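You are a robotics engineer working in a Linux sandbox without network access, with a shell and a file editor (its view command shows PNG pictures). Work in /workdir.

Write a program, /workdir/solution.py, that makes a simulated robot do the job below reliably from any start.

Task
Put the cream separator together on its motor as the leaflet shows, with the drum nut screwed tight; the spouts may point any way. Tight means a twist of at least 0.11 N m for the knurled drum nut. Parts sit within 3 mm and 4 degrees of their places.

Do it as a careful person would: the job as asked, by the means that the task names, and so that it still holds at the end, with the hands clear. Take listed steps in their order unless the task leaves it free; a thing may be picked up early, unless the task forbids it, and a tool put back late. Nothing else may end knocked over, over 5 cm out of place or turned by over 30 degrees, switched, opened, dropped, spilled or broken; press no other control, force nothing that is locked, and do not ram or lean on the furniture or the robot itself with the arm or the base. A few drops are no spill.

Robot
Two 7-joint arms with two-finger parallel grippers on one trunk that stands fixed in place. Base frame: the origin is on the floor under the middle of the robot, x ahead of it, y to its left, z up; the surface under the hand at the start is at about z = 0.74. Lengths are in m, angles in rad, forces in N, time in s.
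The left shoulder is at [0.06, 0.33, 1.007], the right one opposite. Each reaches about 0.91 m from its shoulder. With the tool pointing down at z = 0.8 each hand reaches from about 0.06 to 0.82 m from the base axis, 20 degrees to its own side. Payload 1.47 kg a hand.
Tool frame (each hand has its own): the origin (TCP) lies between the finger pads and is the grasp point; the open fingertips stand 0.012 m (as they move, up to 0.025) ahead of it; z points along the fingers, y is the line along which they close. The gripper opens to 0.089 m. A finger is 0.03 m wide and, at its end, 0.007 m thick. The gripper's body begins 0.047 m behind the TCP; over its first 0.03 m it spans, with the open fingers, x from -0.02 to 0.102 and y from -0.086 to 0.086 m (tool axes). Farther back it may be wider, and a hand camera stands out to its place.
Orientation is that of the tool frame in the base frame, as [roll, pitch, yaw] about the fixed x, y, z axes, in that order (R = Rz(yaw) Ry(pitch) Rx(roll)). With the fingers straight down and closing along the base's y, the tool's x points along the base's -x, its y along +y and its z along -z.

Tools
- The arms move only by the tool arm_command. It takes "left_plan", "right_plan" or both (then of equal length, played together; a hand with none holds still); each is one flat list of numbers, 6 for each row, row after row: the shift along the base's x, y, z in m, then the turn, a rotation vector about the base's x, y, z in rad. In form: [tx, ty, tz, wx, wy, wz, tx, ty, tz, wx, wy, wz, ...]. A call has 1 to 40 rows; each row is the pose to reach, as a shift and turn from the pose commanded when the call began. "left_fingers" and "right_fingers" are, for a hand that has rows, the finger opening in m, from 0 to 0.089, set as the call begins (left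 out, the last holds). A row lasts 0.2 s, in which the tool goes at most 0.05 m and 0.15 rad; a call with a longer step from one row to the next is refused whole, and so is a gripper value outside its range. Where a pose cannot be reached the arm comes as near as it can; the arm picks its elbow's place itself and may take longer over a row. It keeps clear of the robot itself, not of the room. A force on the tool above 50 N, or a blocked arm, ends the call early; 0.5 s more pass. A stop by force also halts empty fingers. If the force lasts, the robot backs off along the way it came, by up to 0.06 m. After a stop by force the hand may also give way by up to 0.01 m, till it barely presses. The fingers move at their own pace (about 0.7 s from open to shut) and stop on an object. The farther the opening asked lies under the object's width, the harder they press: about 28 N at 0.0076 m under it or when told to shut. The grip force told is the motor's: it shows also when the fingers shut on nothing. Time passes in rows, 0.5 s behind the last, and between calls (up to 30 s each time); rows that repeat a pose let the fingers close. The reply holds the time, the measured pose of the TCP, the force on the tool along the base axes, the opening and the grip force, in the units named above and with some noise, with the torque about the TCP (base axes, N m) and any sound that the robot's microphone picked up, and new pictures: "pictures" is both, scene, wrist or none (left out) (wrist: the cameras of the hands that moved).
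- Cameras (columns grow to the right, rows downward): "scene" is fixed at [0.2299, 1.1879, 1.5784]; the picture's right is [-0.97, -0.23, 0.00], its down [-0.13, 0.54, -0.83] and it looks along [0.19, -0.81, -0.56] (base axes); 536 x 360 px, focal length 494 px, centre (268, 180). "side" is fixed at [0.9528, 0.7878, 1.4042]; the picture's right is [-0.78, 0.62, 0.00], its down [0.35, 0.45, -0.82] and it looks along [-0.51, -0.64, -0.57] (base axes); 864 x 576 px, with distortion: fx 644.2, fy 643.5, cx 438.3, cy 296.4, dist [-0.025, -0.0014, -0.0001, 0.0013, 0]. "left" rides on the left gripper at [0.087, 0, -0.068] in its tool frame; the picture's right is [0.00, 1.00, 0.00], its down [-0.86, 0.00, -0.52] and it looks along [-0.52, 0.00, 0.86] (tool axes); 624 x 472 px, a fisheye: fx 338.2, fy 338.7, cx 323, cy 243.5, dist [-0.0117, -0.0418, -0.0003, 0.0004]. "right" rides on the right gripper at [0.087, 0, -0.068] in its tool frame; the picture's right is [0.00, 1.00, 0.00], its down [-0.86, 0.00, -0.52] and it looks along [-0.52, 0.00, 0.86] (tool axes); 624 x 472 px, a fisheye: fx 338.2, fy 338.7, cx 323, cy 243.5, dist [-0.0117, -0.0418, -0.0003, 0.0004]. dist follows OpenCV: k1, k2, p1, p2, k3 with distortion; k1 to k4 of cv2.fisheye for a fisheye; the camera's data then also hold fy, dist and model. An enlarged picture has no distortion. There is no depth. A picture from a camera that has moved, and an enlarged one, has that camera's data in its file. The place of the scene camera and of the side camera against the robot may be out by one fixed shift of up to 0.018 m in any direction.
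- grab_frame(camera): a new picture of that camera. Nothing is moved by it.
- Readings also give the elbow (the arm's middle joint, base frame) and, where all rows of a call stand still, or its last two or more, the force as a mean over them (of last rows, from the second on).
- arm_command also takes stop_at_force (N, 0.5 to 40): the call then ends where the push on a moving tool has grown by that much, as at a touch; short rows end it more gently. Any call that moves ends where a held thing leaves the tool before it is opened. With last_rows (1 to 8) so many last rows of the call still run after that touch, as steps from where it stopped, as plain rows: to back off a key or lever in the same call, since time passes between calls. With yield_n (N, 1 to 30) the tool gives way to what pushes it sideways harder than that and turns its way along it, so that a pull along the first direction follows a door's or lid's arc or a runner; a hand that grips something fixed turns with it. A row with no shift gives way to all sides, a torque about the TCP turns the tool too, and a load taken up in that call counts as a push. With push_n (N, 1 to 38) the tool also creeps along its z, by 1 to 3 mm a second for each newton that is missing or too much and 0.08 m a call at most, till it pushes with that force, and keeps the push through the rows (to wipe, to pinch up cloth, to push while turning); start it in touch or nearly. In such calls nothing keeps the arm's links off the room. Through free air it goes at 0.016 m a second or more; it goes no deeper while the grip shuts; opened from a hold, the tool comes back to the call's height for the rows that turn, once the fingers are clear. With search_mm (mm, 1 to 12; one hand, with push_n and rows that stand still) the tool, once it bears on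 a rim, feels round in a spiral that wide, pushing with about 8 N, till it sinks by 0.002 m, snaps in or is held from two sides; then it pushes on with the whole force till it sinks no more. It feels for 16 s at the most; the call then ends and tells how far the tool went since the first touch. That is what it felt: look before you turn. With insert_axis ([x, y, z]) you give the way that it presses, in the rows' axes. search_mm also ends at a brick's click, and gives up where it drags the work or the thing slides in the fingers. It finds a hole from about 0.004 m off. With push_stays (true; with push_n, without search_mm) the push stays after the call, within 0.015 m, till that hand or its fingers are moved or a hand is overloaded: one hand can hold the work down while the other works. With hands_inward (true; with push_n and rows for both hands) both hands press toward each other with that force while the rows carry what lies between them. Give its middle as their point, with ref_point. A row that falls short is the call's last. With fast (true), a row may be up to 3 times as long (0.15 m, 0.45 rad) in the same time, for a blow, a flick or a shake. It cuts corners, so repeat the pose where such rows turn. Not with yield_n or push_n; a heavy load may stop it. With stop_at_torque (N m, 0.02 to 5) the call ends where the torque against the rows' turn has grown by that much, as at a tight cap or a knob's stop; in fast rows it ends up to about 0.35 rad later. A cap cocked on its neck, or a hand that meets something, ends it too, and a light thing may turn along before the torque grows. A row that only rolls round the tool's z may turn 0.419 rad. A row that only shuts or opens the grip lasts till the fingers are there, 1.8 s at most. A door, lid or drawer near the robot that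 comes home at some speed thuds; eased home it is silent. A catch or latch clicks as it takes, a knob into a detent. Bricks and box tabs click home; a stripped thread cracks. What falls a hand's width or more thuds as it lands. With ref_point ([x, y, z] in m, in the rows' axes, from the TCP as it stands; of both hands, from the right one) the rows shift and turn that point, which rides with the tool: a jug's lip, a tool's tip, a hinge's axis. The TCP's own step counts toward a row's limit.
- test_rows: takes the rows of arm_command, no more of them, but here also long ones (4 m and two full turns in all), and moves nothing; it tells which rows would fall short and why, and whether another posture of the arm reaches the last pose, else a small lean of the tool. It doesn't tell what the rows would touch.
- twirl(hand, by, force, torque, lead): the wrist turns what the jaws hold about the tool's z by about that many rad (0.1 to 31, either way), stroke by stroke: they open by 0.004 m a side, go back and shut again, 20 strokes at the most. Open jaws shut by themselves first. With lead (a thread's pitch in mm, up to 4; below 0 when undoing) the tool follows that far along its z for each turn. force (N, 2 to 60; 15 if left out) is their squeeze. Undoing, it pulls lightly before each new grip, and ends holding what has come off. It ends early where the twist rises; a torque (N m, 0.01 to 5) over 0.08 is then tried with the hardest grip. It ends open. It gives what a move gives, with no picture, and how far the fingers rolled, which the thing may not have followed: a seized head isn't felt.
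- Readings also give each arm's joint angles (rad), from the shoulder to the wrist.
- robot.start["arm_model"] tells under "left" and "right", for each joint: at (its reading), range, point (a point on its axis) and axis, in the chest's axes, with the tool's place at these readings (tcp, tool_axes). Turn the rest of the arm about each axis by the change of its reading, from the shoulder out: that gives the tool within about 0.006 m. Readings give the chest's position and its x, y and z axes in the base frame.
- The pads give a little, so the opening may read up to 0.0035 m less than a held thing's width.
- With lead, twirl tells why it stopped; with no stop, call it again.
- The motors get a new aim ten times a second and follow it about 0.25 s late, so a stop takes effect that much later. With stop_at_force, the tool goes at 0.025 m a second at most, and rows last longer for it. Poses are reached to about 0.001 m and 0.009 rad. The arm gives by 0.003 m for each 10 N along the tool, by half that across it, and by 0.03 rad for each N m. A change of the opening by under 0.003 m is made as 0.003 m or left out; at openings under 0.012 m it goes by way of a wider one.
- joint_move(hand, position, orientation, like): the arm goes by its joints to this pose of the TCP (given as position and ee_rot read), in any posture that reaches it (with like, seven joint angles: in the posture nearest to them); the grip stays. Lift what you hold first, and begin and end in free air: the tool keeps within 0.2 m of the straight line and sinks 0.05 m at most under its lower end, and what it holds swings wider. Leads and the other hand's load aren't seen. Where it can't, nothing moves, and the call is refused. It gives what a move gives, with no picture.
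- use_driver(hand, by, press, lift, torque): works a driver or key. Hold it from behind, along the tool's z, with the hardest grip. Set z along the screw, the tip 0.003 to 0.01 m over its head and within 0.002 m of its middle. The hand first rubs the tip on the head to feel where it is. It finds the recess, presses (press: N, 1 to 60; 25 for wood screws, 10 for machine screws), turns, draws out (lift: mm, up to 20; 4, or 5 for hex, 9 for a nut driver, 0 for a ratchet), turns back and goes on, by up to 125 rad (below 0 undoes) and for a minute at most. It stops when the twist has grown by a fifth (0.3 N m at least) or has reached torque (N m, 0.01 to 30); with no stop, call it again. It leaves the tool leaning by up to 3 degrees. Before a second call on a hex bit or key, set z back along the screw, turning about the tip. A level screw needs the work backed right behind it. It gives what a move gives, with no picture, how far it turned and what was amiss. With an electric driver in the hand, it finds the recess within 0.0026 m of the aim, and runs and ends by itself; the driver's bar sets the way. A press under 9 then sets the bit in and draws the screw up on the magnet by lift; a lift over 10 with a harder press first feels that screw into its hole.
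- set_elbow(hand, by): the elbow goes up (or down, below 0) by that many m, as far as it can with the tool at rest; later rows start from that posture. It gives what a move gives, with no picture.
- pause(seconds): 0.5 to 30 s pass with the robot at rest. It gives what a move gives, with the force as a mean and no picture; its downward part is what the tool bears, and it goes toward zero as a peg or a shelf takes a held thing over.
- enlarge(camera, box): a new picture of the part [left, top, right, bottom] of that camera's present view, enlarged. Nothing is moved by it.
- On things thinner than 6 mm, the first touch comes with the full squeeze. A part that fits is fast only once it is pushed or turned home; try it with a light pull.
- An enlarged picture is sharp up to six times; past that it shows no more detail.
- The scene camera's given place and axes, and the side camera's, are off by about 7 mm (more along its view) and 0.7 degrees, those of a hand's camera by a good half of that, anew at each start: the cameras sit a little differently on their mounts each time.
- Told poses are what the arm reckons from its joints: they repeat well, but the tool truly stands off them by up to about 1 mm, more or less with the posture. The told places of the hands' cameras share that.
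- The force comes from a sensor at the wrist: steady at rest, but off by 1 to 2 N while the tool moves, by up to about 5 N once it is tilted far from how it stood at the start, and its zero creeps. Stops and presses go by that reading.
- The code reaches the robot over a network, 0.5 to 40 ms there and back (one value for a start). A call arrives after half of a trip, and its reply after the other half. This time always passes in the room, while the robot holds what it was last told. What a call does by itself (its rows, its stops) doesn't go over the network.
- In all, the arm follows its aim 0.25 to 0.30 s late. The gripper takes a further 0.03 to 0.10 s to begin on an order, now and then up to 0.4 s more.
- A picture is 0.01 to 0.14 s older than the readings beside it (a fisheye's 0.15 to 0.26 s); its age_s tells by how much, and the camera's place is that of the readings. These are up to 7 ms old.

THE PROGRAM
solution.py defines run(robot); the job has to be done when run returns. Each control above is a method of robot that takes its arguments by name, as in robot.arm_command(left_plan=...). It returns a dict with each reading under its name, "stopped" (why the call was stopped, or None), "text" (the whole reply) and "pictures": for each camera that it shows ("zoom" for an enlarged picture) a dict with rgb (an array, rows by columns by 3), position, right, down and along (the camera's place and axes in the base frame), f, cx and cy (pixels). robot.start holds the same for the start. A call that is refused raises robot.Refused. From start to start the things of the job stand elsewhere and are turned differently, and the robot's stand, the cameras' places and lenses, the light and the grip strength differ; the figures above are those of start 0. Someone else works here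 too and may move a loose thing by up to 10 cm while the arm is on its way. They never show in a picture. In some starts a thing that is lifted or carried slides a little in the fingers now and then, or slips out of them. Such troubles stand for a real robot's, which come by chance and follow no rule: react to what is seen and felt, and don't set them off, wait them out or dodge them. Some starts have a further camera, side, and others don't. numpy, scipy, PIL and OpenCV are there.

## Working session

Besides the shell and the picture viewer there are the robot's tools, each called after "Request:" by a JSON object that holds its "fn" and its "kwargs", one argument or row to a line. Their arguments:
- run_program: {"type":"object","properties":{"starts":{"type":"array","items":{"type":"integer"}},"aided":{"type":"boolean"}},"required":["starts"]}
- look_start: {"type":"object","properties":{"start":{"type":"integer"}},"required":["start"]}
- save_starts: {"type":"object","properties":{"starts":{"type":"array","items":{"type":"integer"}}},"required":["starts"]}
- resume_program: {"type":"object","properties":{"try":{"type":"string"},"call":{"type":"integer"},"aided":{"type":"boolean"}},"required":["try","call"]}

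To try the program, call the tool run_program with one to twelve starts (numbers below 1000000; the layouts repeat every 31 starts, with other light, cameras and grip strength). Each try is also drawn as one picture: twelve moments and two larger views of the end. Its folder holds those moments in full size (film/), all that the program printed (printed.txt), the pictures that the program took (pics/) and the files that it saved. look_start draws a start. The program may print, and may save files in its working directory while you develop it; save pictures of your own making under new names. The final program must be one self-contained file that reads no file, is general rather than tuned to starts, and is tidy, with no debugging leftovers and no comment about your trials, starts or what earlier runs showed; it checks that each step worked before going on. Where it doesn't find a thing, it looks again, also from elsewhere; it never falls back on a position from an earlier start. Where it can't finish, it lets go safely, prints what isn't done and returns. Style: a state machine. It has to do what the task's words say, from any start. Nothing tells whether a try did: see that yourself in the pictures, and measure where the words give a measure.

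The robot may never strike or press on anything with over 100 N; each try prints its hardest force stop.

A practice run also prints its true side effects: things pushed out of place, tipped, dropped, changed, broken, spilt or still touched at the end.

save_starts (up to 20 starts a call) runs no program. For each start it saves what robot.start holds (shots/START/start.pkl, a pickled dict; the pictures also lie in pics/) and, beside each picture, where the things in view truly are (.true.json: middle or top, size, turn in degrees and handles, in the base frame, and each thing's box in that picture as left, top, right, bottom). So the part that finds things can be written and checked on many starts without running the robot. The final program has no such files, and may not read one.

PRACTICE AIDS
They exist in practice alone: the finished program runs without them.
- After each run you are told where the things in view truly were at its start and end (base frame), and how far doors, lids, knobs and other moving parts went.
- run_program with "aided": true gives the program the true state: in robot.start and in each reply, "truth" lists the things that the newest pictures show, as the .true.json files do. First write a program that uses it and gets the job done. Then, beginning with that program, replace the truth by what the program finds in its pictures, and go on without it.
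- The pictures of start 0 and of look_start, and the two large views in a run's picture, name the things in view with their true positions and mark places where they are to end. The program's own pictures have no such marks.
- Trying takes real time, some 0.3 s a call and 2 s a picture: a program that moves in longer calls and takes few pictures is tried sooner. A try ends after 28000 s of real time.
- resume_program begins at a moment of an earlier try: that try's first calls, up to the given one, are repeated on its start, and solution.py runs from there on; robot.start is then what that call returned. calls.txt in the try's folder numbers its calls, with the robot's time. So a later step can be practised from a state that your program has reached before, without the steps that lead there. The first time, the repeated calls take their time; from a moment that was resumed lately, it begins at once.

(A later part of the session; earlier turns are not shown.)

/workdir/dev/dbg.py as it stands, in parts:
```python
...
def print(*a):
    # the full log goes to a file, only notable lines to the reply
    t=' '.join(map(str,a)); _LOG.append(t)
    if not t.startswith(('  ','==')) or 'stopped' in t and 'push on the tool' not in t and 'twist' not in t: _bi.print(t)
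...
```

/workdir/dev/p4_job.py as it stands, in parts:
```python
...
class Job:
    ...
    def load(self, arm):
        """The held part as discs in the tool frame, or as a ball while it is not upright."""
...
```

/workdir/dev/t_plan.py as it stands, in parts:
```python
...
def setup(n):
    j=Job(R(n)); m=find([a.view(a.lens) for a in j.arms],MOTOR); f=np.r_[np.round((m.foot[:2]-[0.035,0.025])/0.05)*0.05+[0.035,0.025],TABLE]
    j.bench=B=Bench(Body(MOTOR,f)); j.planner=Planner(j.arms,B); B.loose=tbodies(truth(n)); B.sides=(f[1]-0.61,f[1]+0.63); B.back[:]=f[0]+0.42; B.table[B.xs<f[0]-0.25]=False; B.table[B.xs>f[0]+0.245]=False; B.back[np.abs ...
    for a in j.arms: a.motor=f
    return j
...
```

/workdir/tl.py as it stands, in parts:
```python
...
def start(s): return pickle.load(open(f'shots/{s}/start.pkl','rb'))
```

Request:
{"fn": "run_program", "kwargs": {
  "starts": [1,4,6,8,10,13,2,3,5,7],
  "aided": true
}}

```text
start 1: the program crashed; ended at 1008 s after 398 calls; force stops 1, the hardest at 58 N; side effects: separator float is still touched; picture: runs/017_start1/film.png
truly, at the start (base frame, m): drum base middle [0.443, 0.094, 0.778], turned -78.0 degrees; drum cone middle [0.479, 0.2, 0.752], turned -176.0 degrees; drum cone middle [0.386, 0.374, 0.752], turned 33.0 degrees; drum cone middle [0.572, 0.289, 0.752], turned 100.0 degrees; drum hood middle [0.611, 0.11, 0.768], turned -175.0 degrees; skim milk spout middle [0.702, 0.293, 0.756], turned -83.0 degrees; cream spout middle [0.423, -0.16, 0.756], turned -92.0 degrees; float chamber middle [0.607, -0.347, 0.757], turned -11.0 degrees; float middle [0.554, -0.18, 0.746], turned -125.0 degrees; milk hopper middle [0.801, -0.318, 0.769], turned -159.0 degrees; hopper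 plug middle [0.732, 0.054, 0.772], turned -178.0 degrees; knurled drum nut middle [0.465, 0.315, 0.746], turned -91.0 degrees; round block middle [0.685, -0.18, 0.75], turned -90.0 degrees
truly, at the end (base frame, m): drum base middle [0.436, -0.466, 0.778], turned -134.0 degrees; drum cone middle [0.479, 0.2, 0.752], turned -176.0 degrees; drum cone middle [0.388, 0.375, 0.752], turned 32.0 degrees; drum cone middle [0.572, 0.289, 0.752], turned 100.0 degrees; drum hood middle [0.514, 0.415, 0.768], turned -51.0 degrees; skim milk spout middle [0.702, 0.293, 0.756], turned -83.0 degrees; cream spout middle [0.423, -0.16, 0.756], turned -92.0 degrees; float chamber middle [0.607, -0.347, 0.757], turned -11.0 degrees; float middle [0.625, -0.161, 0.783], turned -78.0 degrees; milk hopper middle [0.801, -0.318, 0.769], turned -159.0 degrees; hopper plug middle [0.711, 0.114, 0.75], turned -126.0 degrees; knurled drum nut middle [0.465, 0.315, 0.746], turned -91.0 degrees; round block middle [0.685, -0.18, 0.75], turned -90.0 degrees; separator leaflet middle [0.924, 0.03, 0.873], turned -79.0 degrees
 fingers
the drum hood has to be stood elsewhere first
choose there is no way to take the hopper plug
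choose there is no way to take the hopper plug
seek: hopper plug [716.2 181.7 745.3] tilt 85.5 sc 0.76 [721. 150. 748.] true [719. 151.] foot 731 tilt 85 yaw -179.0
the hopper plug has to be stood elsewhere first
   [168 arm_command stopped: stopped in row 1 (left hand): the arm was blocked; the commanded pose is now the measured one]
choose there is no way to take the hopper plug
choose there is no way to take the hopper plug
choose there is no way to take the hopper plug
FAILED hopper plug
DROPPED tilt drum hood [516.2 479.  797.6] tilt 59.0 sc 0.00 -> true [520. 508.] foot 740 tilt 0 yaw -58.0
carry the drum hood has left the fingers
RECOVERED drum hood troubles 1
DROPPED tilt drum base [403.6  41.5 814.4] tilt 65.2 sc 0.00 -> true [392. -15.] foot 740 tilt 0 yaw -123.0
carry the drum base has left the fingers
RECOVERED drum base troubles 1
   [385 arm_command stopped: stopped in row 2 (right hand): the force on the tool passed its limit at 58 N (the readings are from after the stop); the commanded pose is now the me]
carry stopped in row 2 (right hand): the force on the tool passed its limit at 58 N (the readings are from after the stop); the commanded pose is now the measured one
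set_down there is no room to put the float down
set_down there is no room to put the float down
set_down there is no room to put the float down
set_down there is no room to put the float down
set_down there is no room to put the float down
set_down there is no room to put the float down
set_down there is no room to put the float down
set_down there is no room to put the float down
set_down there is no room to put the float down
FAILED float
END t 768 cpu 758
Traceback (most recent call last):
  File "solution.py", line 2074, in run
    job.finish()
    ~~~~~~~~~~^^
  File "solution.py", line 1997, in g
    return f(self)
  File "solution.py", line 1865, in finish
    self.park(arm)
    ~~~~~~~~~^^^^^
  File "solution.py", line 1519, in park
    self.travel(arm, *arm.parking)
    ~~~~~~~~~~~^^^^^^^^^^^^^^^^^^^
  File "solution.py", line 1491, in travel
    raise Trouble(f"the {arm.side} arm finds no clear way")
<run_path>.Trouble: the right arm finds no clear way

start 4: the program ran to its end; ended at 670 s after 380 calls; force stops 0; side effects: separator nut on the floor; picture: runs/017_start4/film.png
truly, at the start (base frame, m): drum base middle [0.466, 0.21, 0.778], turned 107.0 degrees; drum cone middle [0.487, 0.431, 0.752], turned 176.0 degrees; drum cone middle [0.364, 0.329, 0.752], turned -102.0 degrees; drum cone middle [0.379, 0.023, 0.752], turned 117.0 degrees; drum hood middle [0.725, 0.143, 0.768], turned 145.0 degrees; skim milk spout middle [0.669, 0.371, 0.756], turned -150.0 degrees; cream spout middle [0.355, -0.111, 0.756], turned -168.0 degrees; float chamber middle [0.419, -0.3, 0.757], turned -29.0 degrees; float middle [0.581, 0.216, 0.746], turned 169.0 degrees; milk hopper middle [0.6, -0.233, 0.769], turned -9.0 degrees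; hopper plug middle [0.646, -0.012, 0.772], turned 166.0 degrees; knurled drum nut middle [0.317, 0.406, 0.746], turned 105.0 degrees
truly, at the end (base frame, m): 
kind A
DROPPED tilt drum cone [398.6  -7.4 844.7] tilt 56.9 sc 0.00 -> true [384.  15.] foot 740 tilt 0 yaw 103.0
carry the drum cone has left the fingers
RECOVERED drum cone troubles 1
DROPPED tilt drum hood [767.8 194.1 816.4] tilt 62.7 sc 0.00 -> true [755. 203.] foot 740 tilt 0 yaw -130.0
carry the drum hood has left the fingers
RECOVERED drum hood troubles 1
DROPPED tilt drum base [506.2 258.4 781.4] tilt 58.0 sc 0.00 -> true [485. 247.] foot 740 tilt 0 yaw -167.0
carry the drum base has left the fingers
RECOVERED drum base troubles 1
DROPPED tilt drum nut [318.7 377.8 860.7] tilt 80.9 sc 0.00 -> 
carry the drum nut has left the fingers
approach the drum nut is not under the hand
seek: drum nut [ 290.4 -110.9  778.3] tilt 72.2 sc 0.56 [ 291. -117.  780.] 
the drum nut has to be stood elsewhere first
approach the drum nut is not under the hand
seek: drum nut [ 298.7 -108.1  777.9] tilt 68.5 sc 0.56 [ 300. -114.  780.] 
the drum nut has to be stood elsewhere first
approach the drum nut is not under the hand
seek: drum nut [ 293.8 -119.   783.2] tilt 106.6 sc 0.55 [ 293. -113.  781.] 
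the drum nut has to be stood elsewhere first
approach the drum nut is not under the hand
FAILED drum nut
END t 670 cpu 259

start 6: the program ran to its end; ended at 809 s after 496 calls; force stops 0; side effects: none; picture: runs/017_start6/film.png
truly, at the start (base frame, m): drum base middle [0.42, 0.229, 0.778], turned -71.0 degrees; drum cone middle [0.444, -0.007, 0.752], turned 62.0 degrees; drum cone middle [0.505, 0.338, 0.752], turned 95.0 degrees; drum cone middle [0.597, 0.322, 0.752], turned -45.0 degrees; drum hood middle [0.598, 0.169, 0.768], turned -87.0 degrees; skim milk spout middle [0.756, 0.363, 0.756], turned 115.0 degrees; cream spout middle [0.491, -0.174, 0.756], turned -73.0 degrees; float chamber middle [0.507, -0.446, 0.757], turned 53.0 degrees; float middle [0.703, 0.138, 0.746], turned -167.0 degrees; milk hopper middle [0.741, -0.354, 0.769], turned 95.0 degrees; hopper plug middle [0.69, -0.055, 0.772], turned 130.0 degrees; knurled drum nut middle [0.463, 0.12, 0.746], turned -112.0 degrees; round block middle [0.685, -0.13, 0.75], turned -90.0 degrees
truly, at the end (base frame, m): drum base middle [0.42, 0.229, 0.778], turned -71.0 degrees; drum cone middle [0.435, -0.336, 0.752], turned -79.0 degrees; drum cone middle [0.505, 0.338, 0.752], turned 95.0 degrees; drum cone middle [0.597, 0.322, 0.752], turned -45.0 degrees; drum hood middle [0.435, 0.386, 0.768], turned 104.0 degrees; skim milk spout middle [0.756, 0.363, 0.756], turned 115.0 degrees; cream spout middle [0.491, -0.174, 0.756], turned -73.0 degrees; float chamber middle [0.507, -0.446, 0.757], turned 53.0 degrees; float middle [0.554, 0.466, 0.746], turned 174.0 degrees; milk hopper middle [0.675, -0.335, 0.769], turned 80.0 degrees; hopper plug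 middle [0.73, -0.136, 0.75], turned -156.0 degrees; knurled drum nut middle [0.463, 0.12, 0.746], turned -112.0 degrees
kind A
DROPPED tilt float [727.4 133.7 819.3] tilt 62.0 sc 0.00 -> true [766. 131.] foot 740 tilt 0 yaw 161.0
carry the float has left the fingers
RECOVERED float troubles 1
DROPPED tilt hopper plug [672.6   2.6 793.5] tilt 52.8 sc 0.00 -> true [ 730. -136.] foot 731 tilt 85 yaw -156.0
carry the hopper plug has left the fingers
seek: hopper plug [ 740.1 -165.2  744. ] tilt 83.6 sc 0.73 [ 730. -135.  748.] true [ 730. -136.] foot 731 tilt 85 yaw -156.0
the milk hopper has to be stood elsewhere first
the milk hopper has to be stood elsewhere first
the milk hopper has to be stood elsewhere first
the milk hopper has to be stood elsewhere first
the milk hopper has to be stood elsewhere first
the milk hopper has to be stood elsewhere first
choose the milk hopper has to be stood elsewhere first
FAILED hopper plug
DROPPED tilt drum cone [472.1  13.6 841.6] tilt 57.1 sc 0.00 -> true [467.  42.] foot 740 tilt 2 yaw -88.0
carry the drum cone has left the fingers
RECOVERED drum cone troubles 1
DROPPED tilt drum hood [579.9 103.  804.3] tilt 66.5 sc 0.00 -> true [598. 220.] foot 716 tilt 127 yaw 172.0
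carry the drum hood has left the fingers
seek: drum hood [579.8 232.7 784.8] tilt 126.5 sc 0.72 [598. 219. 768.] true [598. 220.] foot 716 tilt 127 yaw 172.0
the drum hood has to be stood elsewhere first
RECOVERED drum hood troubles 2
END t 809 cpu 266

start 8: the program crashed; ended at 8 s after 3 calls; force stops 0; side effects: none; picture: runs/017_start8/film.png
truly, at the start (base frame, m): drum base middle [0.4, 0.198, 0.778], turned -96.0 degrees; drum cone middle [0.409, 0.372, 0.752], turned -120.0 degrees; drum cone middle [0.584, 0.358, 0.752], turned 140.0 degrees; drum cone middle [0.54, 0.532, 0.752], turned -44.0 degrees; drum hood middle [0.648, 0.246, 0.77], turned 154.0 degrees; skim milk spout middle [0.766, 0.402, 0.756], turned 157.0 degrees; cream spout middle [0.436, -0.046, 0.756], turned -116.0 degrees; float chamber middle [0.489, -0.255, 0.757], turned 71.0 degrees; float middle [0.501, 0.246, 0.746], turned -7.0 degrees; milk hopper middle [0.742, -0.25, 0.769], turned 79.0 degrees; hopper plug middle [0.792, 0.086, 0.772], turned 147.0 degrees; knurled drum nut middle [0.383, 0.274, 0.746], turned 98.0 degrees
truly, at the end (base frame, m): drum base middle [0.4, 0.198, 0.778], turned -96.0 degrees; drum cone middle [0.409, 0.372, 0.752], turned -120.0 degrees; drum cone middle [0.584, 0.358, 0.752], turned 140.0 degrees; drum cone middle [0.54, 0.532, 0.752], turned -44.0 degrees; drum hood middle [0.648, 0.246, 0.77], turned 154.0 degrees; skim milk spout middle [0.766, 0.402, 0.756], turned 157.0 degrees; cream spout middle [0.436, -0.046, 0.756], turned -116.0 degrees; float chamber middle [0.489, -0.255, 0.757], turned 71.0 degrees; float middle [0.501, 0.246, 0.746], turned -7.0 degrees; milk hopper middle [0.742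, -0.25, 0.769], turned 79.0 degrees; hopper plug middle [0.792, 0.086, 0.772], turned 147.0 degrees; knurled drum nut middle [0.383, 0.274, 0.746], turned 98.0 degrees
kind A
   [3 joint_move stopped: stopped (right hand): the arm was blocked (forearm on something outside); the commanded pose is now the measured one]
END t 8 cpu 1
Traceback (most recent call last):
  File "solution.py", line 2060, in run
    job.find_motor(); job.calibrate(); job.survey()
                      ~~~~~~~~~~~~~^^
  File "solution.py", line 1978, in g
    r=f(self,*a,**k); after(self,r,*a,**k); return r
  File "solution.py", line 1997, in g
    return f(self)
  File "solution.py", line 1640, in calibrate
    self.park(arm)
    ~~~~~~~~~^^^^^
  File "solution.py", line 1519, in park
    self.travel(arm, *arm.parking)
    ~~~~~~~~~~~^^^^^^^^^^^^^^^^^^^
  File "solution.py", line 1493, in travel
    arm.jump(*stop)
    ~~~~~~~~^^^^^^^
  File "solution.py", line 805, in jump
    self.swing(*self.chain.forward(stage)[:2], stage)
    ~~~~~~~~~~^^^^^^^^^^^^^^^^^^^^^^^^^^^^^^^^^^^^^^^
  File "solution.py", line 818, in swing
    raise Trouble(stopped)
<run_path>.Trouble: stopped (right hand): the arm was blocked (forearm on something outside); the commanded pose is now the measured one

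start 10: the program ran to its end; ended at 1887 s after 763 calls; force stops 0; side effects: none; picture: runs/017_start10/film.png
truly, at the start (base frame, m): drum base middle [0.726, 0.127, 0.778], turned 165.0 degrees; drum cone middle [0.619, 0.181, 0.752], turned 23.0 degrees; drum cone middle [0.524, 0.387, 0.752], turned 174.0 degrees; drum cone middle [0.453, 0.177, 0.752], turned -139.0 degrees; drum hood middle [0.435, 0.486, 0.768], turned -124.0 degrees; skim milk spout middle [0.69, 0.339, 0.756], turned -92.0 degrees; cream spout middle [0.4, -0.063, 0.756], turned 173.0 degrees; float chamber middle [0.472, -0.435, 0.757], turned 24.0 degrees; float middle [0.533, -0.181, 0.746], turned 84.0 degrees; milk hopper middle [0.728, -0.33, 0.769], turned -2.0 degrees; hopper plug middle [0.531, -0.112, 0.772], turned -122.0 degrees; knurled drum nut middle [0.446, 0.329, 0.746], turned 153.0 degrees; round block middle [0.685, -0.13, 0.75], turned -90.0 degrees
truly, at the end (base frame, m): drum base middle [0.827, -0.109, 0.762], turned -1.0 degrees; drum cone middle [0.659, 0.281, 0.753], turned 128.0 degrees; drum cone middle [0.524, 0.387, 0.752], turned 174.0 degrees; drum cone middle [0.516, 0.226, 0.752], turned -130.0 degrees; drum hood middle [0.435, 0.486, 0.768], turned -124.0 degrees; skim milk spout middle [0.69, 0.34, 0.756], turned -91.0 degrees; cream spout middle [0.4, -0.063, 0.756], turned 173.0 degrees; float chamber middle [0.472, -0.435, 0.757], turned 24.0 degrees; float middle [0.555, -0.254, 0.746], turned -13.0 degrees; milk hopper middle [0.728, -0.33, 0.769], turned -2.0 degrees; hopper plug middle [0.531, -0.112, 0.772], turned -122.0 degrees; knurled drum nut middle [0.436, 0.305, 0.746], turned 124.0 degrees
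kind A
DROPPED tilt float [ 557.6 -187.9  820.7] tilt 67.4 sc 0.00 -> true [ 598. -196.] foot 740 tilt 0 yaw -7.0
carry the float has left the fingers
RECOVERED float troubles 1
DROPPED tilt drum base [765.9  79.9 822.6] tilt 55.0 sc 0.00 -> true [ 827. -109.] foot 712 tilt 112 yaw -1.0
carry the drum base has left the fingers
approach the drum base is not under the hand
seek: None None true [ 827. -109.] foot 712 tilt 112 yaw -1.0
seek: None None true [ 827. -109.] foot 712 tilt 112 yaw -1.0
seek: None None true [ 827. -109.] foot 712 tilt 112 yaw -1.0
approach the drum base is not under the hand
seek: None None true [ 827. -109.] foot 712 tilt 112 yaw -1.0
choose the drum base was not found
approach the drum base is not under the hand
seek: None None true [ 827. -109.] foot 712 tilt 112 yaw -1.0
seek: None None true [ 827. -109.] foot 712 tilt 112 yaw -1.0
seek: None None true [ 827. -109.] foot 712 tilt 112 yaw -1.0
approach something is no longer where it was seen
approach the drum base is not under the hand
seek: drum base [660.2 355.8 798.1] tilt 127.3 sc 0.58 [676. 382. 775.] true [ 827. -109.] foot 712 tilt 112 yaw -1.0
choose the drum base has to be stood elsewhere first
FAILED drum base
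DROPPED tilt drum nut [453.6 305.9 820.6] tilt 61.7 sc 0.00 -> true [456. 292.] foot 740 tilt 0 yaw 119.0
carry the drum nut has left the fingers
approach something is no longer where it was seen
RECOVERED drum nut troubles 2
DROPPED tilt drum cone [636.9 220.4 836.3] tilt 70.7 sc 0.00 -> true [659. 281.] foot 739 tilt 178 yaw 128.0
carry the drum cone has left the fingers
RECOVERED drum cone troubles 1
END t 1887 cpu 1494

start 13: the program ran to its end; ended at 617 s after 368 calls; force stops 0; side effects: none; picture: runs/017_start13/film.png
truly, at the start (base frame, m): drum base middle [0.42, 0.216, 0.778], turned 8.0 degrees; drum cone middle [0.693, 0.247, 0.752], turned 141.0 degrees; drum cone middle [0.411, 0.52, 0.752], turned 171.0 degrees; drum cone middle [0.555, 0.307, 0.752], turned 41.0 degrees; drum hood middle [0.371, 0.352, 0.768], turned -10.0 degrees; skim milk spout middle [0.646, 0.481, 0.756], turned 26.0 degrees; cream spout middle [0.423, -0.057, 0.756], turned -12.0 degrees; float chamber middle [0.418, -0.273, 0.757], turned -50.0 degrees; float middle [0.727, 0.149, 0.746], turned -1.0 degrees; milk hopper middle [0.636, -0.24, 0.769], turned -145.0 degrees; hopper plug middle [0.648, 0.162, 0.772], turned 101.0 degrees; knurled drum nut middle [0.386, 0.075, 0.746], turned -72.0 degrees; round block middle [0.635, -0.08, 0.75], turned -90.0 degrees
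truly, at the end (base frame, m): drum base middle [0.384, 0.235, 0.778], turned 70.0 degrees; drum cone middle [0.693, 0.247, 0.752], turned 141.0 degrees; drum cone middle [0.411, 0.52, 0.752], turned 171.0 degrees; drum cone middle [0.555, 0.307, 0.752], turned 41.0 degrees; drum hood middle [0.385, 0.395, 0.768], turned 51.0 degrees; skim milk spout middle [0.646, 0.481, 0.756], turned 26.0 degrees; cream spout middle [0.423, -0.057, 0.756], turned -12.0 degrees; float chamber middle [0.418, -0.273, 0.757], turned -50.0 degrees; float middle [0.466, 0.314, 0.746], turned -31.0 degrees; milk hopper middle [0.636, -0.24, 0.769], turned -145.0 degrees; hopper plug middle [0.504, 0.234, 0.772], turned -90.0 degrees; knurled drum nut middle [0.386, 0.075, 0.746], turned -72.0 degrees
kind A
DROPPED tilt float [752.  149.7 807.5] tilt 57.3 sc 0.00 -> true [749. 140.] foot 740 tilt 0 yaw -68.0
carry the float has left the fingers
grip the float is no longer between the fingers
RECOVERED float troubles 2
DROPPED tilt drum hood [410.8 406.8 836.2] tilt 63.9 sc 0.00 -> true [423. 425.] foot 740 tilt 0 yaw 54.0
carry the drum hood has left the fingers
RECOVERED drum hood troubles 1
DROPPED tilt hopper plug [699.6 191.6 810. ] tilt 51.6 sc 0.00 -> true [607. 320.] foot 732 tilt 85 yaw -41.0
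carry the hopper plug has left the fingers
approach the hopper plug is not under the hand
seek: hopper plug [582.8 300.8 745.8] tilt 85.3 sc 0.73 [608. 320. 748.] true [607. 320.] foot 732 tilt 85 yaw -41.0
the hopper plug has to be stood elsewhere first
RECOVERED hopper plug troubles 3
DROPPED tilt drum base [454.3 168.  811.3] tilt 53.4 sc 0.00 -> true [411. 200.] foot 740 tilt 0 yaw 66.0
carry the drum base has left the fingers
RECOVERED drum base troubles 1
END t 617 cpu 211

start 2: the program ran to its end; ended at 640 s after 360 calls; force stops 0; side effects: none; picture: runs/017_start2/film.png
truly, at the start (base frame, m): drum base middle [0.769, 0.091, 0.778], turned -65.0 degrees; drum cone middle [0.555, 0.246, 0.752], turned 179.0 degrees; drum cone middle [0.44, 0.35, 0.752], turned 20.0 degrees; drum cone middle [0.445, 0.116, 0.752], turned 3.0 degrees; drum hood middle [0.655, 0.098, 0.768], turned -100.0 degrees; skim milk spout middle [0.753, 0.25, 0.756], turned 28.0 degrees; cream spout middle [0.442, -0.172, 0.756], turned 80.0 degrees; float chamber middle [0.481, -0.423, 0.757], turned 2.0 degrees; float middle [0.413, 0.021, 0.746], turned -93.0 degrees; milk hopper middle [0.672, -0.38, 0.769], turned -24.0 degrees; hopper plug middle [0.758, -0.062, 0.772], turned 123.0 degrees; knurled drum nut middle [0.577, 0.33, 0.746], turned 110.0 degrees; round block middle [0.685, -0.18, 0.75], turned -90.0 degrees
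truly, at the end (base frame, m): drum base middle [0.585, -0.025, 0.842], turned -63.0 degrees; drum cone middle [0.586, -0.025, 0.836], turned 171.0 degrees; drum cone middle [0.585, -0.025, 0.846], turned 18.0 degrees; drum cone middle [0.585, -0.025, 0.826], turned -1.0 degrees; drum hood middle [0.585, -0.025, 0.84], turned -96.0 degrees; skim milk spout middle [0.753, 0.25, 0.756], turned 28.0 degrees; cream spout middle [0.442, -0.172, 0.756], turned 80.0 degrees; float chamber middle [0.481, -0.423, 0.757], turned 2.0 degrees; float middle [0.413, 0.021, 0.746], turned -93.0 degrees; milk hopper middle [0.672, -0.38, 0.769], turned -24.0 degrees; hopper plug middle [0.595, -0.264, 0.772], turned 126.0 degrees; knurled drum nut middle [0.687, -0.014, 0.755], turned -169.0 degrees
kind B
grip: the drum hood is no longer between the fingers
DROPPED motor drum nut [625.   -0.1 905.2] tilt 0.0 sc 0.00 -> true [687. -14.] foot 736 tilt 143 yaw -169.0
carry: the drum nut has left the fingers
the hopper plug has to be stood elsewhere first
choose: there is no way to take the drum nut
choose: there is no way to take the drum nut
choose: there is no way to take the drum nut
choose: there is no way to take the drum nut
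choose: there is no way to take the drum nut
choose: there is no way to take the drum nut
choose: there is no way to take the drum nut
choose: there is no way to take the drum nut
choose: there is no way to take the drum nut
Not done: drum nut, skim milk spout, cream spout, float chamber, float, milk hopper, hopper plug
END t 640 cpu 237

start 3: the program ran to its end; ended at 1047 s after 466 calls; force stops 0; side effects: separator cone2 on the floor; pressed on summer shelf with the arm or base; picture: runs/017_start3/film.png
truly, at the start (base frame, m): drum base middle [0.653, 0.357, 0.778], turned -170.0 degrees; drum cone middle [0.55, 0.382, 0.752], turned -175.0 degrees; drum cone middle [0.442, 0.355, 0.752], turned 18.0 degrees; drum cone middle [0.514, 0.242, 0.752], turned -132.0 degrees; drum hood middle [0.424, 0.115, 0.768], turned 116.0 degrees; skim milk spout middle [0.718, 0.546, 0.756], turned 180.0 degrees; cream spout middle [0.471, -0.063, 0.756], turned 175.0 degrees; float chamber middle [0.469, -0.239, 0.757], turned -91.0 degrees; float middle [0.709, 0.048, 0.746], turned 164.0 degrees; milk hopper middle [0.666, -0.291, 0.769], turned -171.0 degrees; hopper plug middle [0.691, 0.269, 0.772], turned -127.0 degrees; knurled drum nut middle [0.703, 0.218, 0.746], turned 22.0 degrees; round block middle [0.685, -0.03, 0.75], turned -90.0 degrees
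truly, at the end (base frame, m): drum base middle [0.585, 0.125, 0.842], turned 168.0 degrees; drum cone middle [0.55, 0.382, 0.752], turned -175.0 degrees; drum cone middle [0.442, 0.355, 0.752], turned 18.0 degrees; drum cone middle [-0.804, 0.933, 0.012], turned 144.0 degrees; drum hood middle [0.424, 0.115, 0.768], turned 116.0 degrees; skim milk spout middle [0.718, 0.546, 0.756], turned 180.0 degrees; cream spout middle [0.471, -0.063, 0.756], turned 175.0 degrees; float chamber middle [0.469, -0.239, 0.757], turned -91.0 degrees; float middle [0.709, 0.048, 0.746], turned 164.0 degrees; milk hopper middle [0.666, -0.291, 0.769], turned -171.0 degrees; hopper plug middle [0.691, 0.269, 0.772], turned -127.0 degrees; knurled drum nut middle [0.703, 0.218, 0.746], turned 22.0 degrees
); the commanded pose is now the measured one]
survey: stopped (right hand): the arm was blocked (forearm on something outside); the commanded pose is now the measured one
   [225 joint_move stopped: stopped (right hand): the arm was blocked (forearm on something outside); the commanded pose is now the measured one]
survey: stopped (right hand): the arm was blocked (forearm on something outside); the commanded pose is now the measured one
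   [259 joint_move stopped: stopped (right hand): the arm was blocked (forearm on something outside); the commanded pose is now the measured one]
survey: stopped (right hand): the arm was blocked (forearm on something outside); the commanded pose is now the measured one
   [293 joint_move stopped: stopped (right hand): the arm was blocked (forearm on something outside); the commanded pose is now the measured one]
survey: stopped (right hand): the arm was blocked (forearm on something outside); the commanded pose is now the measured one
   [327 joint_move stopped: stopped (right hand): the arm was blocked (forearm on something outside); the commanded pose is now the measured one]
survey: stopped (right hand): the arm was blocked (forearm on something outside); the commanded pose is now the measured one
   [361 joint_move stopped: stopped (right hand): the arm was blocked (forearm on something outside); the commanded pose is now the measured one]
survey: stopped (right hand): the arm was blocked (forearm on something outside); the commanded pose is now the measured one
   [395 joint_move stopped: stopped (right hand): the arm was blocked (forearm on something outside); the commanded pose is now the measured one]
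survey: stopped (right hand): the arm was blocked (forearm on something outside); the commanded pose is now the measured one
   [429 joint_move stopped: stopped (right hand): the arm was blocked (forearm on something outside); the commanded pose is now the measured one]
survey: stopped (right hand): the arm was blocked (forearm on something outside); the commanded pose is now the measured one
   [463 joint_move stopped: stopped (right hand): the arm was blocked (forearm on something outside); the commanded pose is now the measured one]
survey: stopped (right hand): the arm was blocked (forearm on something outside); the commanded pose is now the measured one
Not done: drum cone, drum cone, drum cone, drum hood, drum nut, skim milk spout, cream spout, float chamber, float, milk hopper, hopper plug
END t 1047 cpu 679

start 5: the program ran to its end; ended at 611 s after 379 calls; force stops 0; side effects: none; picture: runs/017_start5/film.png
truly, at the start (base frame, m): drum base middle [0.529, 0.164, 0.778], turned -129.0 degrees; drum cone middle [0.753, 0.127, 0.752], turned -124.0 degrees; drum cone middle [0.426, -0.017, 0.752], turned -71.0 degrees; drum cone middle [0.401, 0.17, 0.752], turned -166.0 degrees; drum hood middle [0.765, 0.02, 0.768], turned 69.0 degrees; skim milk spout middle [0.614, 0.371, 0.756], turned -67.0 degrees; cream spout middle [0.476, -0.166, 0.756], turned -175.0 degrees; float chamber middle [0.45, -0.374, 0.757], turned -102.0 degrees; float middle [0.737, -0.102, 0.746], turned -65.0 degrees; milk hopper middle [0.649, -0.335, 0.769], turned -180.0 degrees; hopper plug middle [0.779, -0.202, 0.772], turned 101.0 degrees; knurled drum nut middle [0.427, 0.249, 0.746], turned -72.0 degrees
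truly, at the end (base frame, m): drum base middle [0.585, -0.025, 0.842], turned -127.0 degrees; drum cone middle [0.585, -0.025, 0.826], turned -142.0 degrees; drum cone middle [0.758, -0.034, 0.757], turned -146.0 degrees; drum cone middle [0.586, -0.025, 0.836], turned -175.0 degrees; drum hood middle [0.675, 0.177, 0.768], turned 47.0 degrees; skim milk spout middle [0.614, 0.371, 0.756], turned -67.0 degrees; cream spout middle [0.476, -0.166, 0.756], turned -175.0 degrees; float chamber middle [0.45, -0.374, 0.757], turned -102.0 degrees; float middle [0.737, -0.102, 0.746], turned -65.0 degrees; milk hopper middle [0.649, -0.335, 0.769], turned -180.0 degrees; hopper plug middle [0.779, -0.202, 0.772], turned 101.0 degrees; knurled drum nut middle [0.427, 0.249, 0.746], turned -72.0 degrees
kind B
DROPPED motor drum cone [643.   -7.5 904.9] tilt 0.1 sc 0.00 -> true [758. -34.] foot 725 tilt 127 yaw -146.0
carry: the drum cone has left the fingers
approach: the drum cone is not under the hand
the drum hood has to be stood elsewhere first
approach: something is no longer where it was seen
the drum hood has to be stood elsewhere first
the drum hood has to be stood elsewhere first
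the drum hood has to be stood elsewhere first
the drum hood has to be stood elsewhere first
the drum hood has to be stood elsewhere first
the drum hood has to be stood elsewhere first
the drum hood has to be stood elsewhere first
choose: the drum hood has to be stood elsewhere first
Not done: drum cone, drum hood, drum nut, skim milk spout, cream spout, float chamber, float, milk hopper, hopper plug
END t 611 cpu 223

start 7: the program ran to its end; ended at 1163 s after 697 calls; force stops 0; side effects: none; picture: runs/017_start7/film.png
truly, at the start (base frame, m): drum base middle [0.421, 0.098, 0.778], turned -73.0 degrees; drum cone middle [0.525, 0.449, 0.752], turned 108.0 degrees; drum cone middle [0.513, 0.622, 0.752], turned 118.0 degrees; drum cone middle [0.602, 0.285, 0.752], turned 153.0 degrees; drum hood middle [0.764, 0.214, 0.768], turned 87.0 degrees; skim milk spout middle [0.702, 0.499, 0.756], turned 51.0 degrees; cream spout middle [0.452, -0.106, 0.756], turned -106.0 degrees; float chamber middle [0.54, -0.318, 0.757], turned 148.0 degrees; float middle [0.61, -0.033, 0.746], turned -101.0 degrees; milk hopper middle [0.724, -0.177, 0.769], turned -4.0 degrees; hopper plug middle [0.48, 0.19, 0.772], turned -16.0 degrees; knurled drum nut middle [0.414, 0.197, 0.746], turned 142.0 degrees; round block middle [0.685, -0.03, 0.75], turned -90.0 degrees
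truly, at the end (base frame, m): drum base middle [0.585, 0.125, 0.842], turned -94.0 degrees; drum cone middle [0.586, 0.126, 0.836], turned 82.0 degrees; drum cone middle [0.586, 0.126, 0.846], turned 76.0 degrees; drum cone middle [0.586, 0.125, 0.826], turned 126.0 degrees; drum hood middle [0.586, 0.125, 0.84], turned 57.0 degrees; skim milk spout middle [0.607, 0.151, 0.842], turned 50.0 degrees; cream spout middle [0.565, 0.111, 0.868], turned -146.0 degrees; float chamber middle [0.585, 0.125, 0.895], turned 170.0 degrees; float middle [0.585, 0.125, 0.894], turned -99.0 degrees; milk hopper middle [0.586, 0.126, 0.935], turned 42.0 degrees; hopper plug middle [0.586, 0.126, 0.949], turned -68.0 degrees; knurled drum nut middle [0.585, 0.125, 0.875], turned 76.0 degrees
kind B
   [62 joint_move stopped: stopped (left hand): the held thing left the tool; the commanded pose is now the measured one]
carry: stopped (left hand): the held thing left the tool; the commanded pose is now the measured one
   [207 arm_command stopped: stopped in row 4 (left hand): the held thing left the tool; the commanded pose is now the measured one]
grip: stopped in row 4 (left hand): the held thing left the tool; the commanded pose is now the measured one
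DROPPED near drum nut [510.1 105.9 905.3] tilt 0.1 sc 0.00 -> true [470.  83.] foot 740 tilt 0 yaw -21.0
carry: the drum nut has left the fingers
   [424 joint_move stopped: stopped (right hand): the held thing left the tool; the commanded pose is now the measured one]
carry: stopped (right hand): the held thing left the tool; the commanded pose is now the measured one
DROPPED near hopper plug [515.   91.2 989.1] tilt 0.2 sc 0.00 -> true [438.  45.] foot 733 tilt 85 yaw -66.0
carry: the hopper plug has left the fingers
approach: the hopper plug is not under the hand
seek: None None true [438.  45.] foot 733 tilt 85 yaw -66.0
seek: None None true [438.  45.] foot 733 tilt 85 yaw -66.0
seek: hopper plug [411.6  32.4 744.9] tilt 83.2 sc 0.65 [440.  46. 749.] true [438.  45.] foot 733 tilt 85 yaw -66.0
the hopper plug has to be stood elsewhere first
seek: hopper plug [417.4 328.  745.6] tilt 84.5 sc 0.78 [430. 357. 749.] true [429. 355.] foot 733 tilt 85 yaw -26.0
the hopper plug has to be stood elsewhere first
END t 1163 cpu 238
```

```bash
cd /workdir
cat runs/017_start8/calls.txt | cut -c1-400; cat runs/017_start8/full.txt; grep -n "blocked" runs/017_start3/full.txt | head -3; grep -n "joint_move" runs/017_start3/calls.txt | sed -n '/^22[0-9]/p' | cut -c1-400; python3 -c "
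import pickle,numpy as np
for n in range(32):
    s=pickle.load(open(f'shots/{n}/start.pkl','rb')); print(n,np.round(s['right_position'],2),np.round(s['right_elbow'],2),np.round(s['right_joint angles'],2),np.round(s['chest position'],3))
"
```

```text
1 3.4 s joint_move
2 5.7 s joint_move
3 8.2 s joint_move
kind A
== find_motor drum base call 0 t 0 cpu 0
== calibrate drum base call 0 t 0 cpu 1
   [3 joint_move stopped: stopped (right hand): the arm was blocked (forearm on something outside); the commanded pose is now the measured one]
   [3 joint_move ['the right forearm leant on something, up to 54 N', 'hardest press of base, trunk or arm so far: 52 N']]
END t 8 cpu 1
59:   [157 joint_move stopped: stopped (right hand): the arm was blocked (forearm on something outside); the commanded pose is now the measured one]
61:survey: stopped (right hand): the arm was blocked (forearm on something outside); the commanded pose is now the measured one
87:   [191 joint_move stopped: stopped (right hand): the arm was blocked (forearm on something outside); the commanded pose is now the measured one]
222:222 445.4 s joint_move
225:225 448.4 s joint_move
227:227 451.7 s joint_move
0 [ 0.43 -0.18  1.07] [ 0.09 -0.43  1.28] [ 1.45 -0.47 -0.84  2.01 -0.35  1.46 -2.44] [-0.    -0.     1.007]
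1 [ 0.41 -0.22  1.08] [ 0.07 -0.47  1.27] [ 1.37 -0.59 -0.77  2.06 -0.4   1.53 -2.44] [-0.    -0.     1.007]
2 [ 0.41 -0.22  1.04] [ 0.07 -0.48  1.27] [ 1.37 -0.62 -0.81  2.19 -0.44  1.42 -2.41] [-0.     0.     1.007]
3 [ 0.44 -0.13  1.04] [ 0.08 -0.34  1.3 ] [ 0.92 -0.17 -0.41  2.   -0.07  1.29 -2.6 ] [-0.     0.     1.007]
4 [ 0.35 -0.19  1.11] [ 0.02 -0.45  1.28] [ 1.09 -0.59 -0.42  2.11 -0.23  1.58 -2.41] [-0.    -0.     1.007]
5 [ 0.39 -0.25  1.08] [ 0.05 -0.5   1.25] [ 1.32 -0.71 -0.73  2.12 -0.45  1.59 -2.43] [0.    0.    1.007]
6 [ 0.42 -0.2   1.04] [ 0.08 -0.46  1.27] [ 1.4  -0.55 -0.84  2.16 -0.4   1.39 -2.42] [ 0.    -0.     1.007]
7 [ 0.45 -0.11  1.03] [ 0.08 -0.32  1.3 ] [ 0.52 -0.1  -0.01  1.96  0.    1.28 -2.63] [-0.     0.     1.007]
8 [ 0.39 -0.06  1.11] [ 0.06 -0.33  1.3 ] [ 0.66 -0.18  0.02  1.81  0.    1.51 -2.46] [ 0.    -0.     1.007]
9 [ 0.43 -0.18  1.07] [ 0.09 -0.44  1.28] [ 1.45 -0.47 -0.84  2.02 -0.35  1.45 -2.43] [0.    0.    1.007]
10 [ 0.43 -0.16  1.02] [ 0.09 -0.42  1.29] [ 1.45 -0.39 -0.88  2.12 -0.31  1.29 -2.45] [0.    0.    1.007]
11 [ 0.36 -0.29  1.11] [ 0.04 -0.53  1.23] [ 1.3  -0.87 -0.67  2.13 -0.5   1.74 -2.41] [0.    0.    1.007]
12 [ 0.42 -0.18  1.04] [ 0.09 -0.45  1.28] [ 1.45 -0.51 -0.86  2.11 -0.38  1.39 -2.42] [-0.     0.     1.007]
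13 [ 0.37 -0.12  1.08] [ 0.05 -0.4   1.3 ] [ 1.07 -0.39 -0.39  2.07 -0.14  1.44 -2.42] [-0.    -0.     1.007]
14 [ 0.39 -0.06  1.09] [ 0.06 -0.33  1.3 ] [ 0.61 -0.18  0.08  1.87  0.01  1.44 -2.46] [0.    0.    1.007]
15 [ 0.43 -0.18  1.08] [ 0.08 -0.44  1.28] [ 1.44 -0.48 -0.83  1.99 -0.35  1.49 -2.44] [-0.     0.     1.007]
16 [ 0.38 -0.1   1.12] [ 0.06 -0.37  1.3 ] [ 1.02 -0.29 -0.33  1.89 -0.09  1.52 -2.43] [-0.    -0.     1.007]
17 [ 0.4  -0.23  1.1 ] [ 0.06 -0.48  1.26] [ 1.36 -0.64 -0.74  2.03 -0.42  1.61 -2.44] [-0.    -0.     1.007]
18 [ 0.39 -0.05  1.07] [ 0.06 -0.33  1.3 ] [ 0.63 -0.17  0.06  1.93  0.01  1.39 -2.45] [ 0.    -0.     1.007]
19 [ 0.44 -0.14  1.04] [ 0.09 -0.39  1.3 ] [ 1.47 -0.32 -0.88  2.02 -0.26  1.33 -2.47] [-0.     0.     1.007]
20 [ 0.42 -0.2   1.07] [ 0.08 -0.45  1.28] [ 1.41 -0.53 -0.81  2.06 -0.38  1.48 -2.43] [-0.    -0.     1.007]
21 [ 0.44 -0.13  1.06] [ 0.08 -0.35  1.3 ] [ 1.07 -0.19 -0.54  1.95 -0.1   1.36 -2.58] [-0.     0.     1.007]
22 [ 0.4  -0.24  1.05] [ 0.05 -0.49  1.25] [ 1.32 -0.7  -0.77  2.21 -0.47  1.48 -2.42] [-0.     0.     1.007]
23 [ 0.33 -0.21  1.13] [ 0.02 -0.48  1.26] [ 1.14 -0.69 -0.45  2.1  -0.28  1.67 -2.38] [-0.    -0.     1.007]
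24 [ 0.42 -0.2   1.03] [ 0.05 -0.42  1.29] [ 1.1  -0.44 -0.64  2.2  -0.27  1.32 -2.56] [-0.     0.     1.007]
25 [ 0.38 -0.07  1.11] [ 0.05 -0.33  1.3 ] [ 0.64 -0.21  0.02  1.87  0.    1.48 -2.48] [0.    0.    1.007]
26 [ 0.36 -0.15  1.11] [ 0.05 -0.43  1.28] [ 1.24 -0.51 -0.51  2.02 -0.24  1.57 -2.36] [0.    0.    1.007]
27 [ 0.38 -0.07  1.09] [ 0.05 -0.34  1.3 ] [ 0.69 -0.22 -0.02  1.92 -0.    1.44 -2.47] [-0.    -0.     1.007]
28 [ 0.35 -0.17  1.11] [ 0.03 -0.44  1.28] [ 1.11 -0.54 -0.43  2.08 -0.22  1.56 -2.4 ] [ 0.    -0.     1.007]
29 [ 0.4  -0.23  1.06] [ 0.06 -0.48  1.26] [ 1.34 -0.65 -0.77  2.15 -0.44  1.5  -2.42] [-0.     0.     1.007]
30 [ 0.37 -0.12  1.11] [ 0.04 -0.38  1.3 ] [ 0.95 -0.35 -0.28  1.96 -0.09  1.52 -2.46] [0.    0.    1.007]
31 [ 0.37 -0.14  1.08] [ 0.04 -0.41  1.29] [ 1.06 -0.43 -0.39  2.11 -0.16  1.44 -2.42] [0.    0.    1.007]
```

View /workdir/runs/017_start8/film.png

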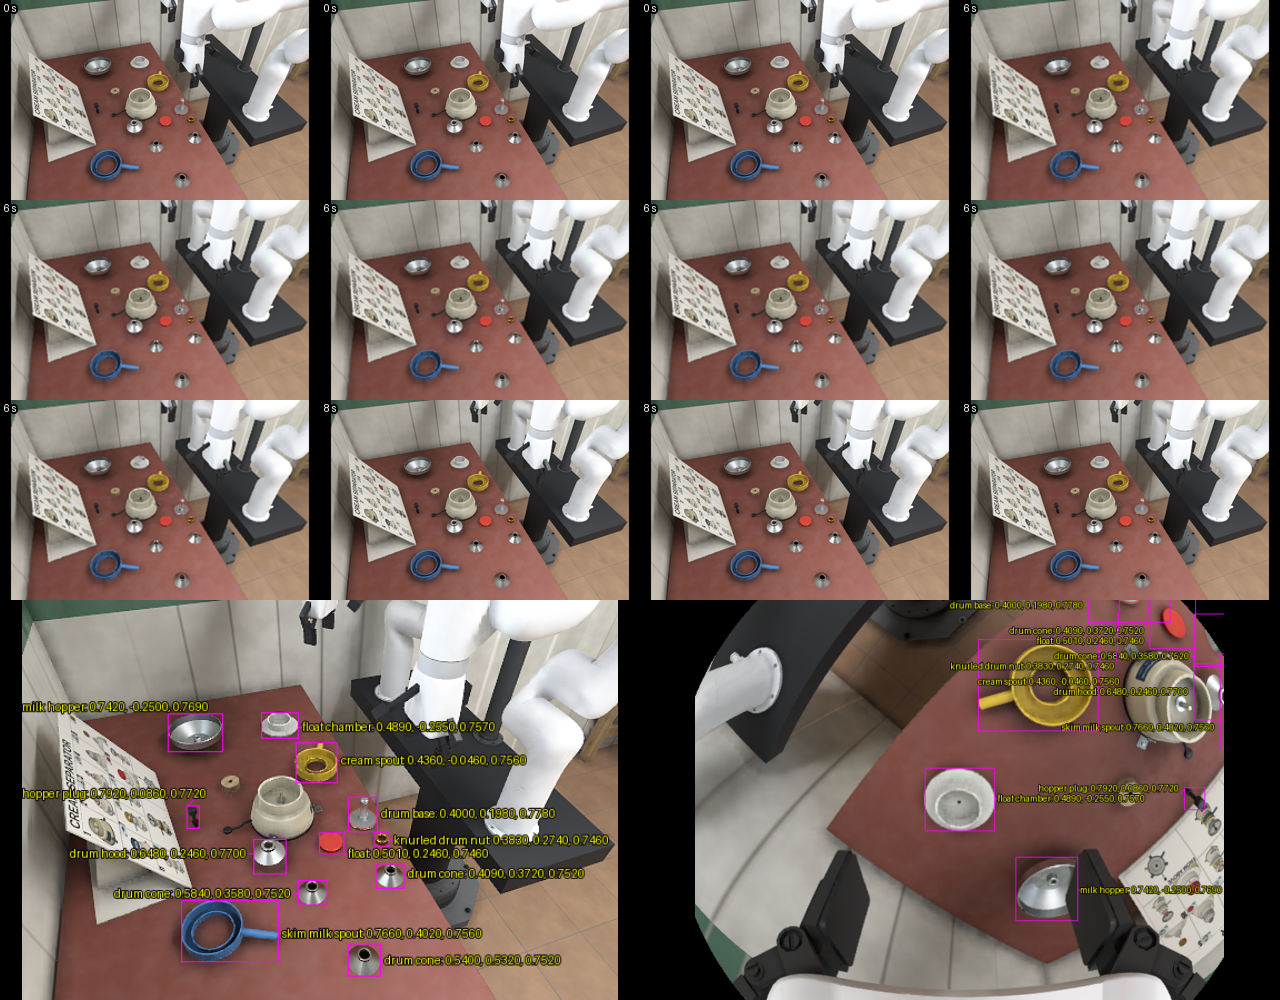

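```bash
cd /workdir && ls shots/8 shots/8/pics runs/017_start3 runs/017_start3/film; cat shots/8/pics/*scene.json | head -c 900; echo; python3 - <<'E'
import sys; sys.path.insert(0,'dev')
from t_plan import *
for n in range(31):
    j=setup(n); s=j.link.readings; print(n,j.bench.motor.foot[:2].round(3),list(s['pictures']),np.round(s['pictures']['scene']['position'],2))
E
sed -n 50,62p runs/017_start3/full.txt | cut -c1-250
```

```text
runs/017_start3:
calls.txt
film
film.png
full.txt
log.pkl
pics
printed.txt
solution.py

runs/017_start3/film:
00_0s.png
01_26s.png
02_50s.png
03_95s.png
04_137s.png
05_171s.png
06_226s.png
07_357s.png
08_526s.png
09_694s.png
10_863s.png
11_1047s.png

shots/8:
pics
start.pkl

shots/8/pics:
000_left.json
000_left.png
000_left.true.json
000_right.json
000_right.png
000_right.true.json
000_scene.json
000_scene.png
000_scene.true.json
000_side.json
000_side.png
000_side.true.json
{"position": [0.7498, 0.8739, 1.5485], "right": [-0.9421, 0.3353, 0.0], "down": [0.2337, 0.6566, -0.7171], "along": [-0.2404, -0.6756, -0.697], "f": 389.5, "cx": 268.0, "cy": 180.0, "age_s": 0.103}
0 [0.585 0.025] ['scene', 'right', 'left', 'side'] [0.23 1.19 1.58]
1 [ 0.585 -0.025] ['scene', 'right', 'left', 'side'] [0.94 0.67 1.55]
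2 [ 0.585 -0.025] ['scene', 'right', 'left', 'side'] [0.12 0.96 1.64]
3 [0.585 0.125] ['scene', 'right', 'left', 'side'] [0.19 1.09 1.77]
4 [0.535 0.075] ['scene', 'right', 'left', 'side'] [0.08 1.04 1.57]
5 [ 0.585 -0.025] ['scene', 'right', 'left', 'side'] [0.17 0.75 1.39]
6 [0.585 0.025] ['scene', 'right', 'left', 'side'] [0.23 0.78 1.41]
7 [0.585 0.125] ['scene', 'right', 'left', 'side'] [0.05 0.86 1.44]
8 [0.585 0.125] ['scene', 'right', 'left', 'side'] [0.75 0.87 1.55]
9 [0.485 0.025] ['scene', 'right', 'left', 'side'] [0.11 0.75 1.51]
10 [0.585 0.025] ['scene', 'right', 'left', 'side'] [0.88 0.72 1.51]
11 [ 0.585 -0.075] ['scene', 'right', 'left', 'side'] [0.17 1.23 2.06]
12 [0.535 0.025] ['scene', 'right', 'left', 'side'] [0.06 0.73 1.41]
13 [0.535 0.075] ['scene', 'right', 'left', 'side'] [0.28 0.87 1.49]
14 [0.635 0.075] ['scene', 'right', 'left', 'side'] [0.9  0.6  1.68]
15 [0.585 0.025] ['scene', 'right', 'left', 'side'] [0.43 0.72 1.55]
16 [0.635 0.075] ['scene', 'right', 'left', 'side'] [0.43 0.66 1.68]
17 [ 0.585 -0.075] ['scene', 'right', 'left', 'side'] [ 0.96 -0.39  1.72]
18 [0.485 0.125] ['scene', 'right', 'left', 'side'] [0.08 0.9  1.55]
19 [0.535 0.025] ['scene', 'right', 'left', 'side'] [-0.23  1.29  1.84]
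20 [ 0.535 -0.025] ['scene', 'right', 'left', 'side'] [0.27 1.   1.68]
21 [0.535 0.075] ['scene', 'right', 'left', 'side'] [0.83 0.91 1.88]
22 [0.485 0.025] ['scene', 'right', 'left', 'side'] [0.71 0.9  1.87]
23 [ 0.535 -0.075] ['scene', 'right', 'left', 'side'] [ 0.91 -0.44  1.67]
24 [0.435 0.075] ['scene', 'right', 'left', 'side'] [-0.03 -0.28  1.75]
25 [0.535 0.125] ['scene', 'right', 'left', 'side'] [0.22 1.13 1.76]
26 [0.585 0.075] ['scene', 'right', 'left', 'side'] [0.09 0.71 1.5 ]
27 [0.535 0.125] ['scene', 'right', 'left', 'side'] [0.54 0.86 1.62]
28 [ 0.585 -0.075] ['scene', 'right', 'left', 'side'] [0.11 0.59 2.03]
29 [0.535 0.025] ['scene', 'right', 'left', 'side'] [0.15 0.56 1.7 ]
30 [0.535 0.075] ['scene', 'right', 'left', 'side'] [0.23 0.79 1.5 ]
   found sc 0.87 drum cone [515.5 241.1 740.3] tilt 0.0 sc 0.00 true [514. 242.] foot 740 tilt 0 yaw -132.0
   [115 arm_command ['heard: thud, thud']]
   [116 arm_command ['heard: thud, thud']]
DROPPED near drum cone [501.8 151.3 905.5] tilt 0.1 sc 0.00 -> true [442. 355.] foot 740 tilt 0 yaw 18.0
carry: the drum cone has left the fingers
== recover drum cone call 120 t 189 cpu 54
== revisit drum cone call 121 t 190 cpu 54
   seen drum cone [590.1 122.8 820.7] tilt 0.1 sc 0.00 err [ 4.07 -1.71  6.74] true [550. 382.] foot 740 tilt 0 yaw -175.0
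== survey drum cone call 124 t 192 cpu 54
   [157 joint_move stopped: stopped (right hand): the arm was blocked (forearm on something outside); the commanded pose is now the measured one]
   [157 joint_move ['the right forearm leant on something, up to 152 N', 'hardest press of base, trunk or arm so far: 111 N']]
survey: stopped (right hand): the arm was blocked (forearm on something outside); the commanded pose is now the measured one
== recover drum cone call 157 t 277 cpu 115
```

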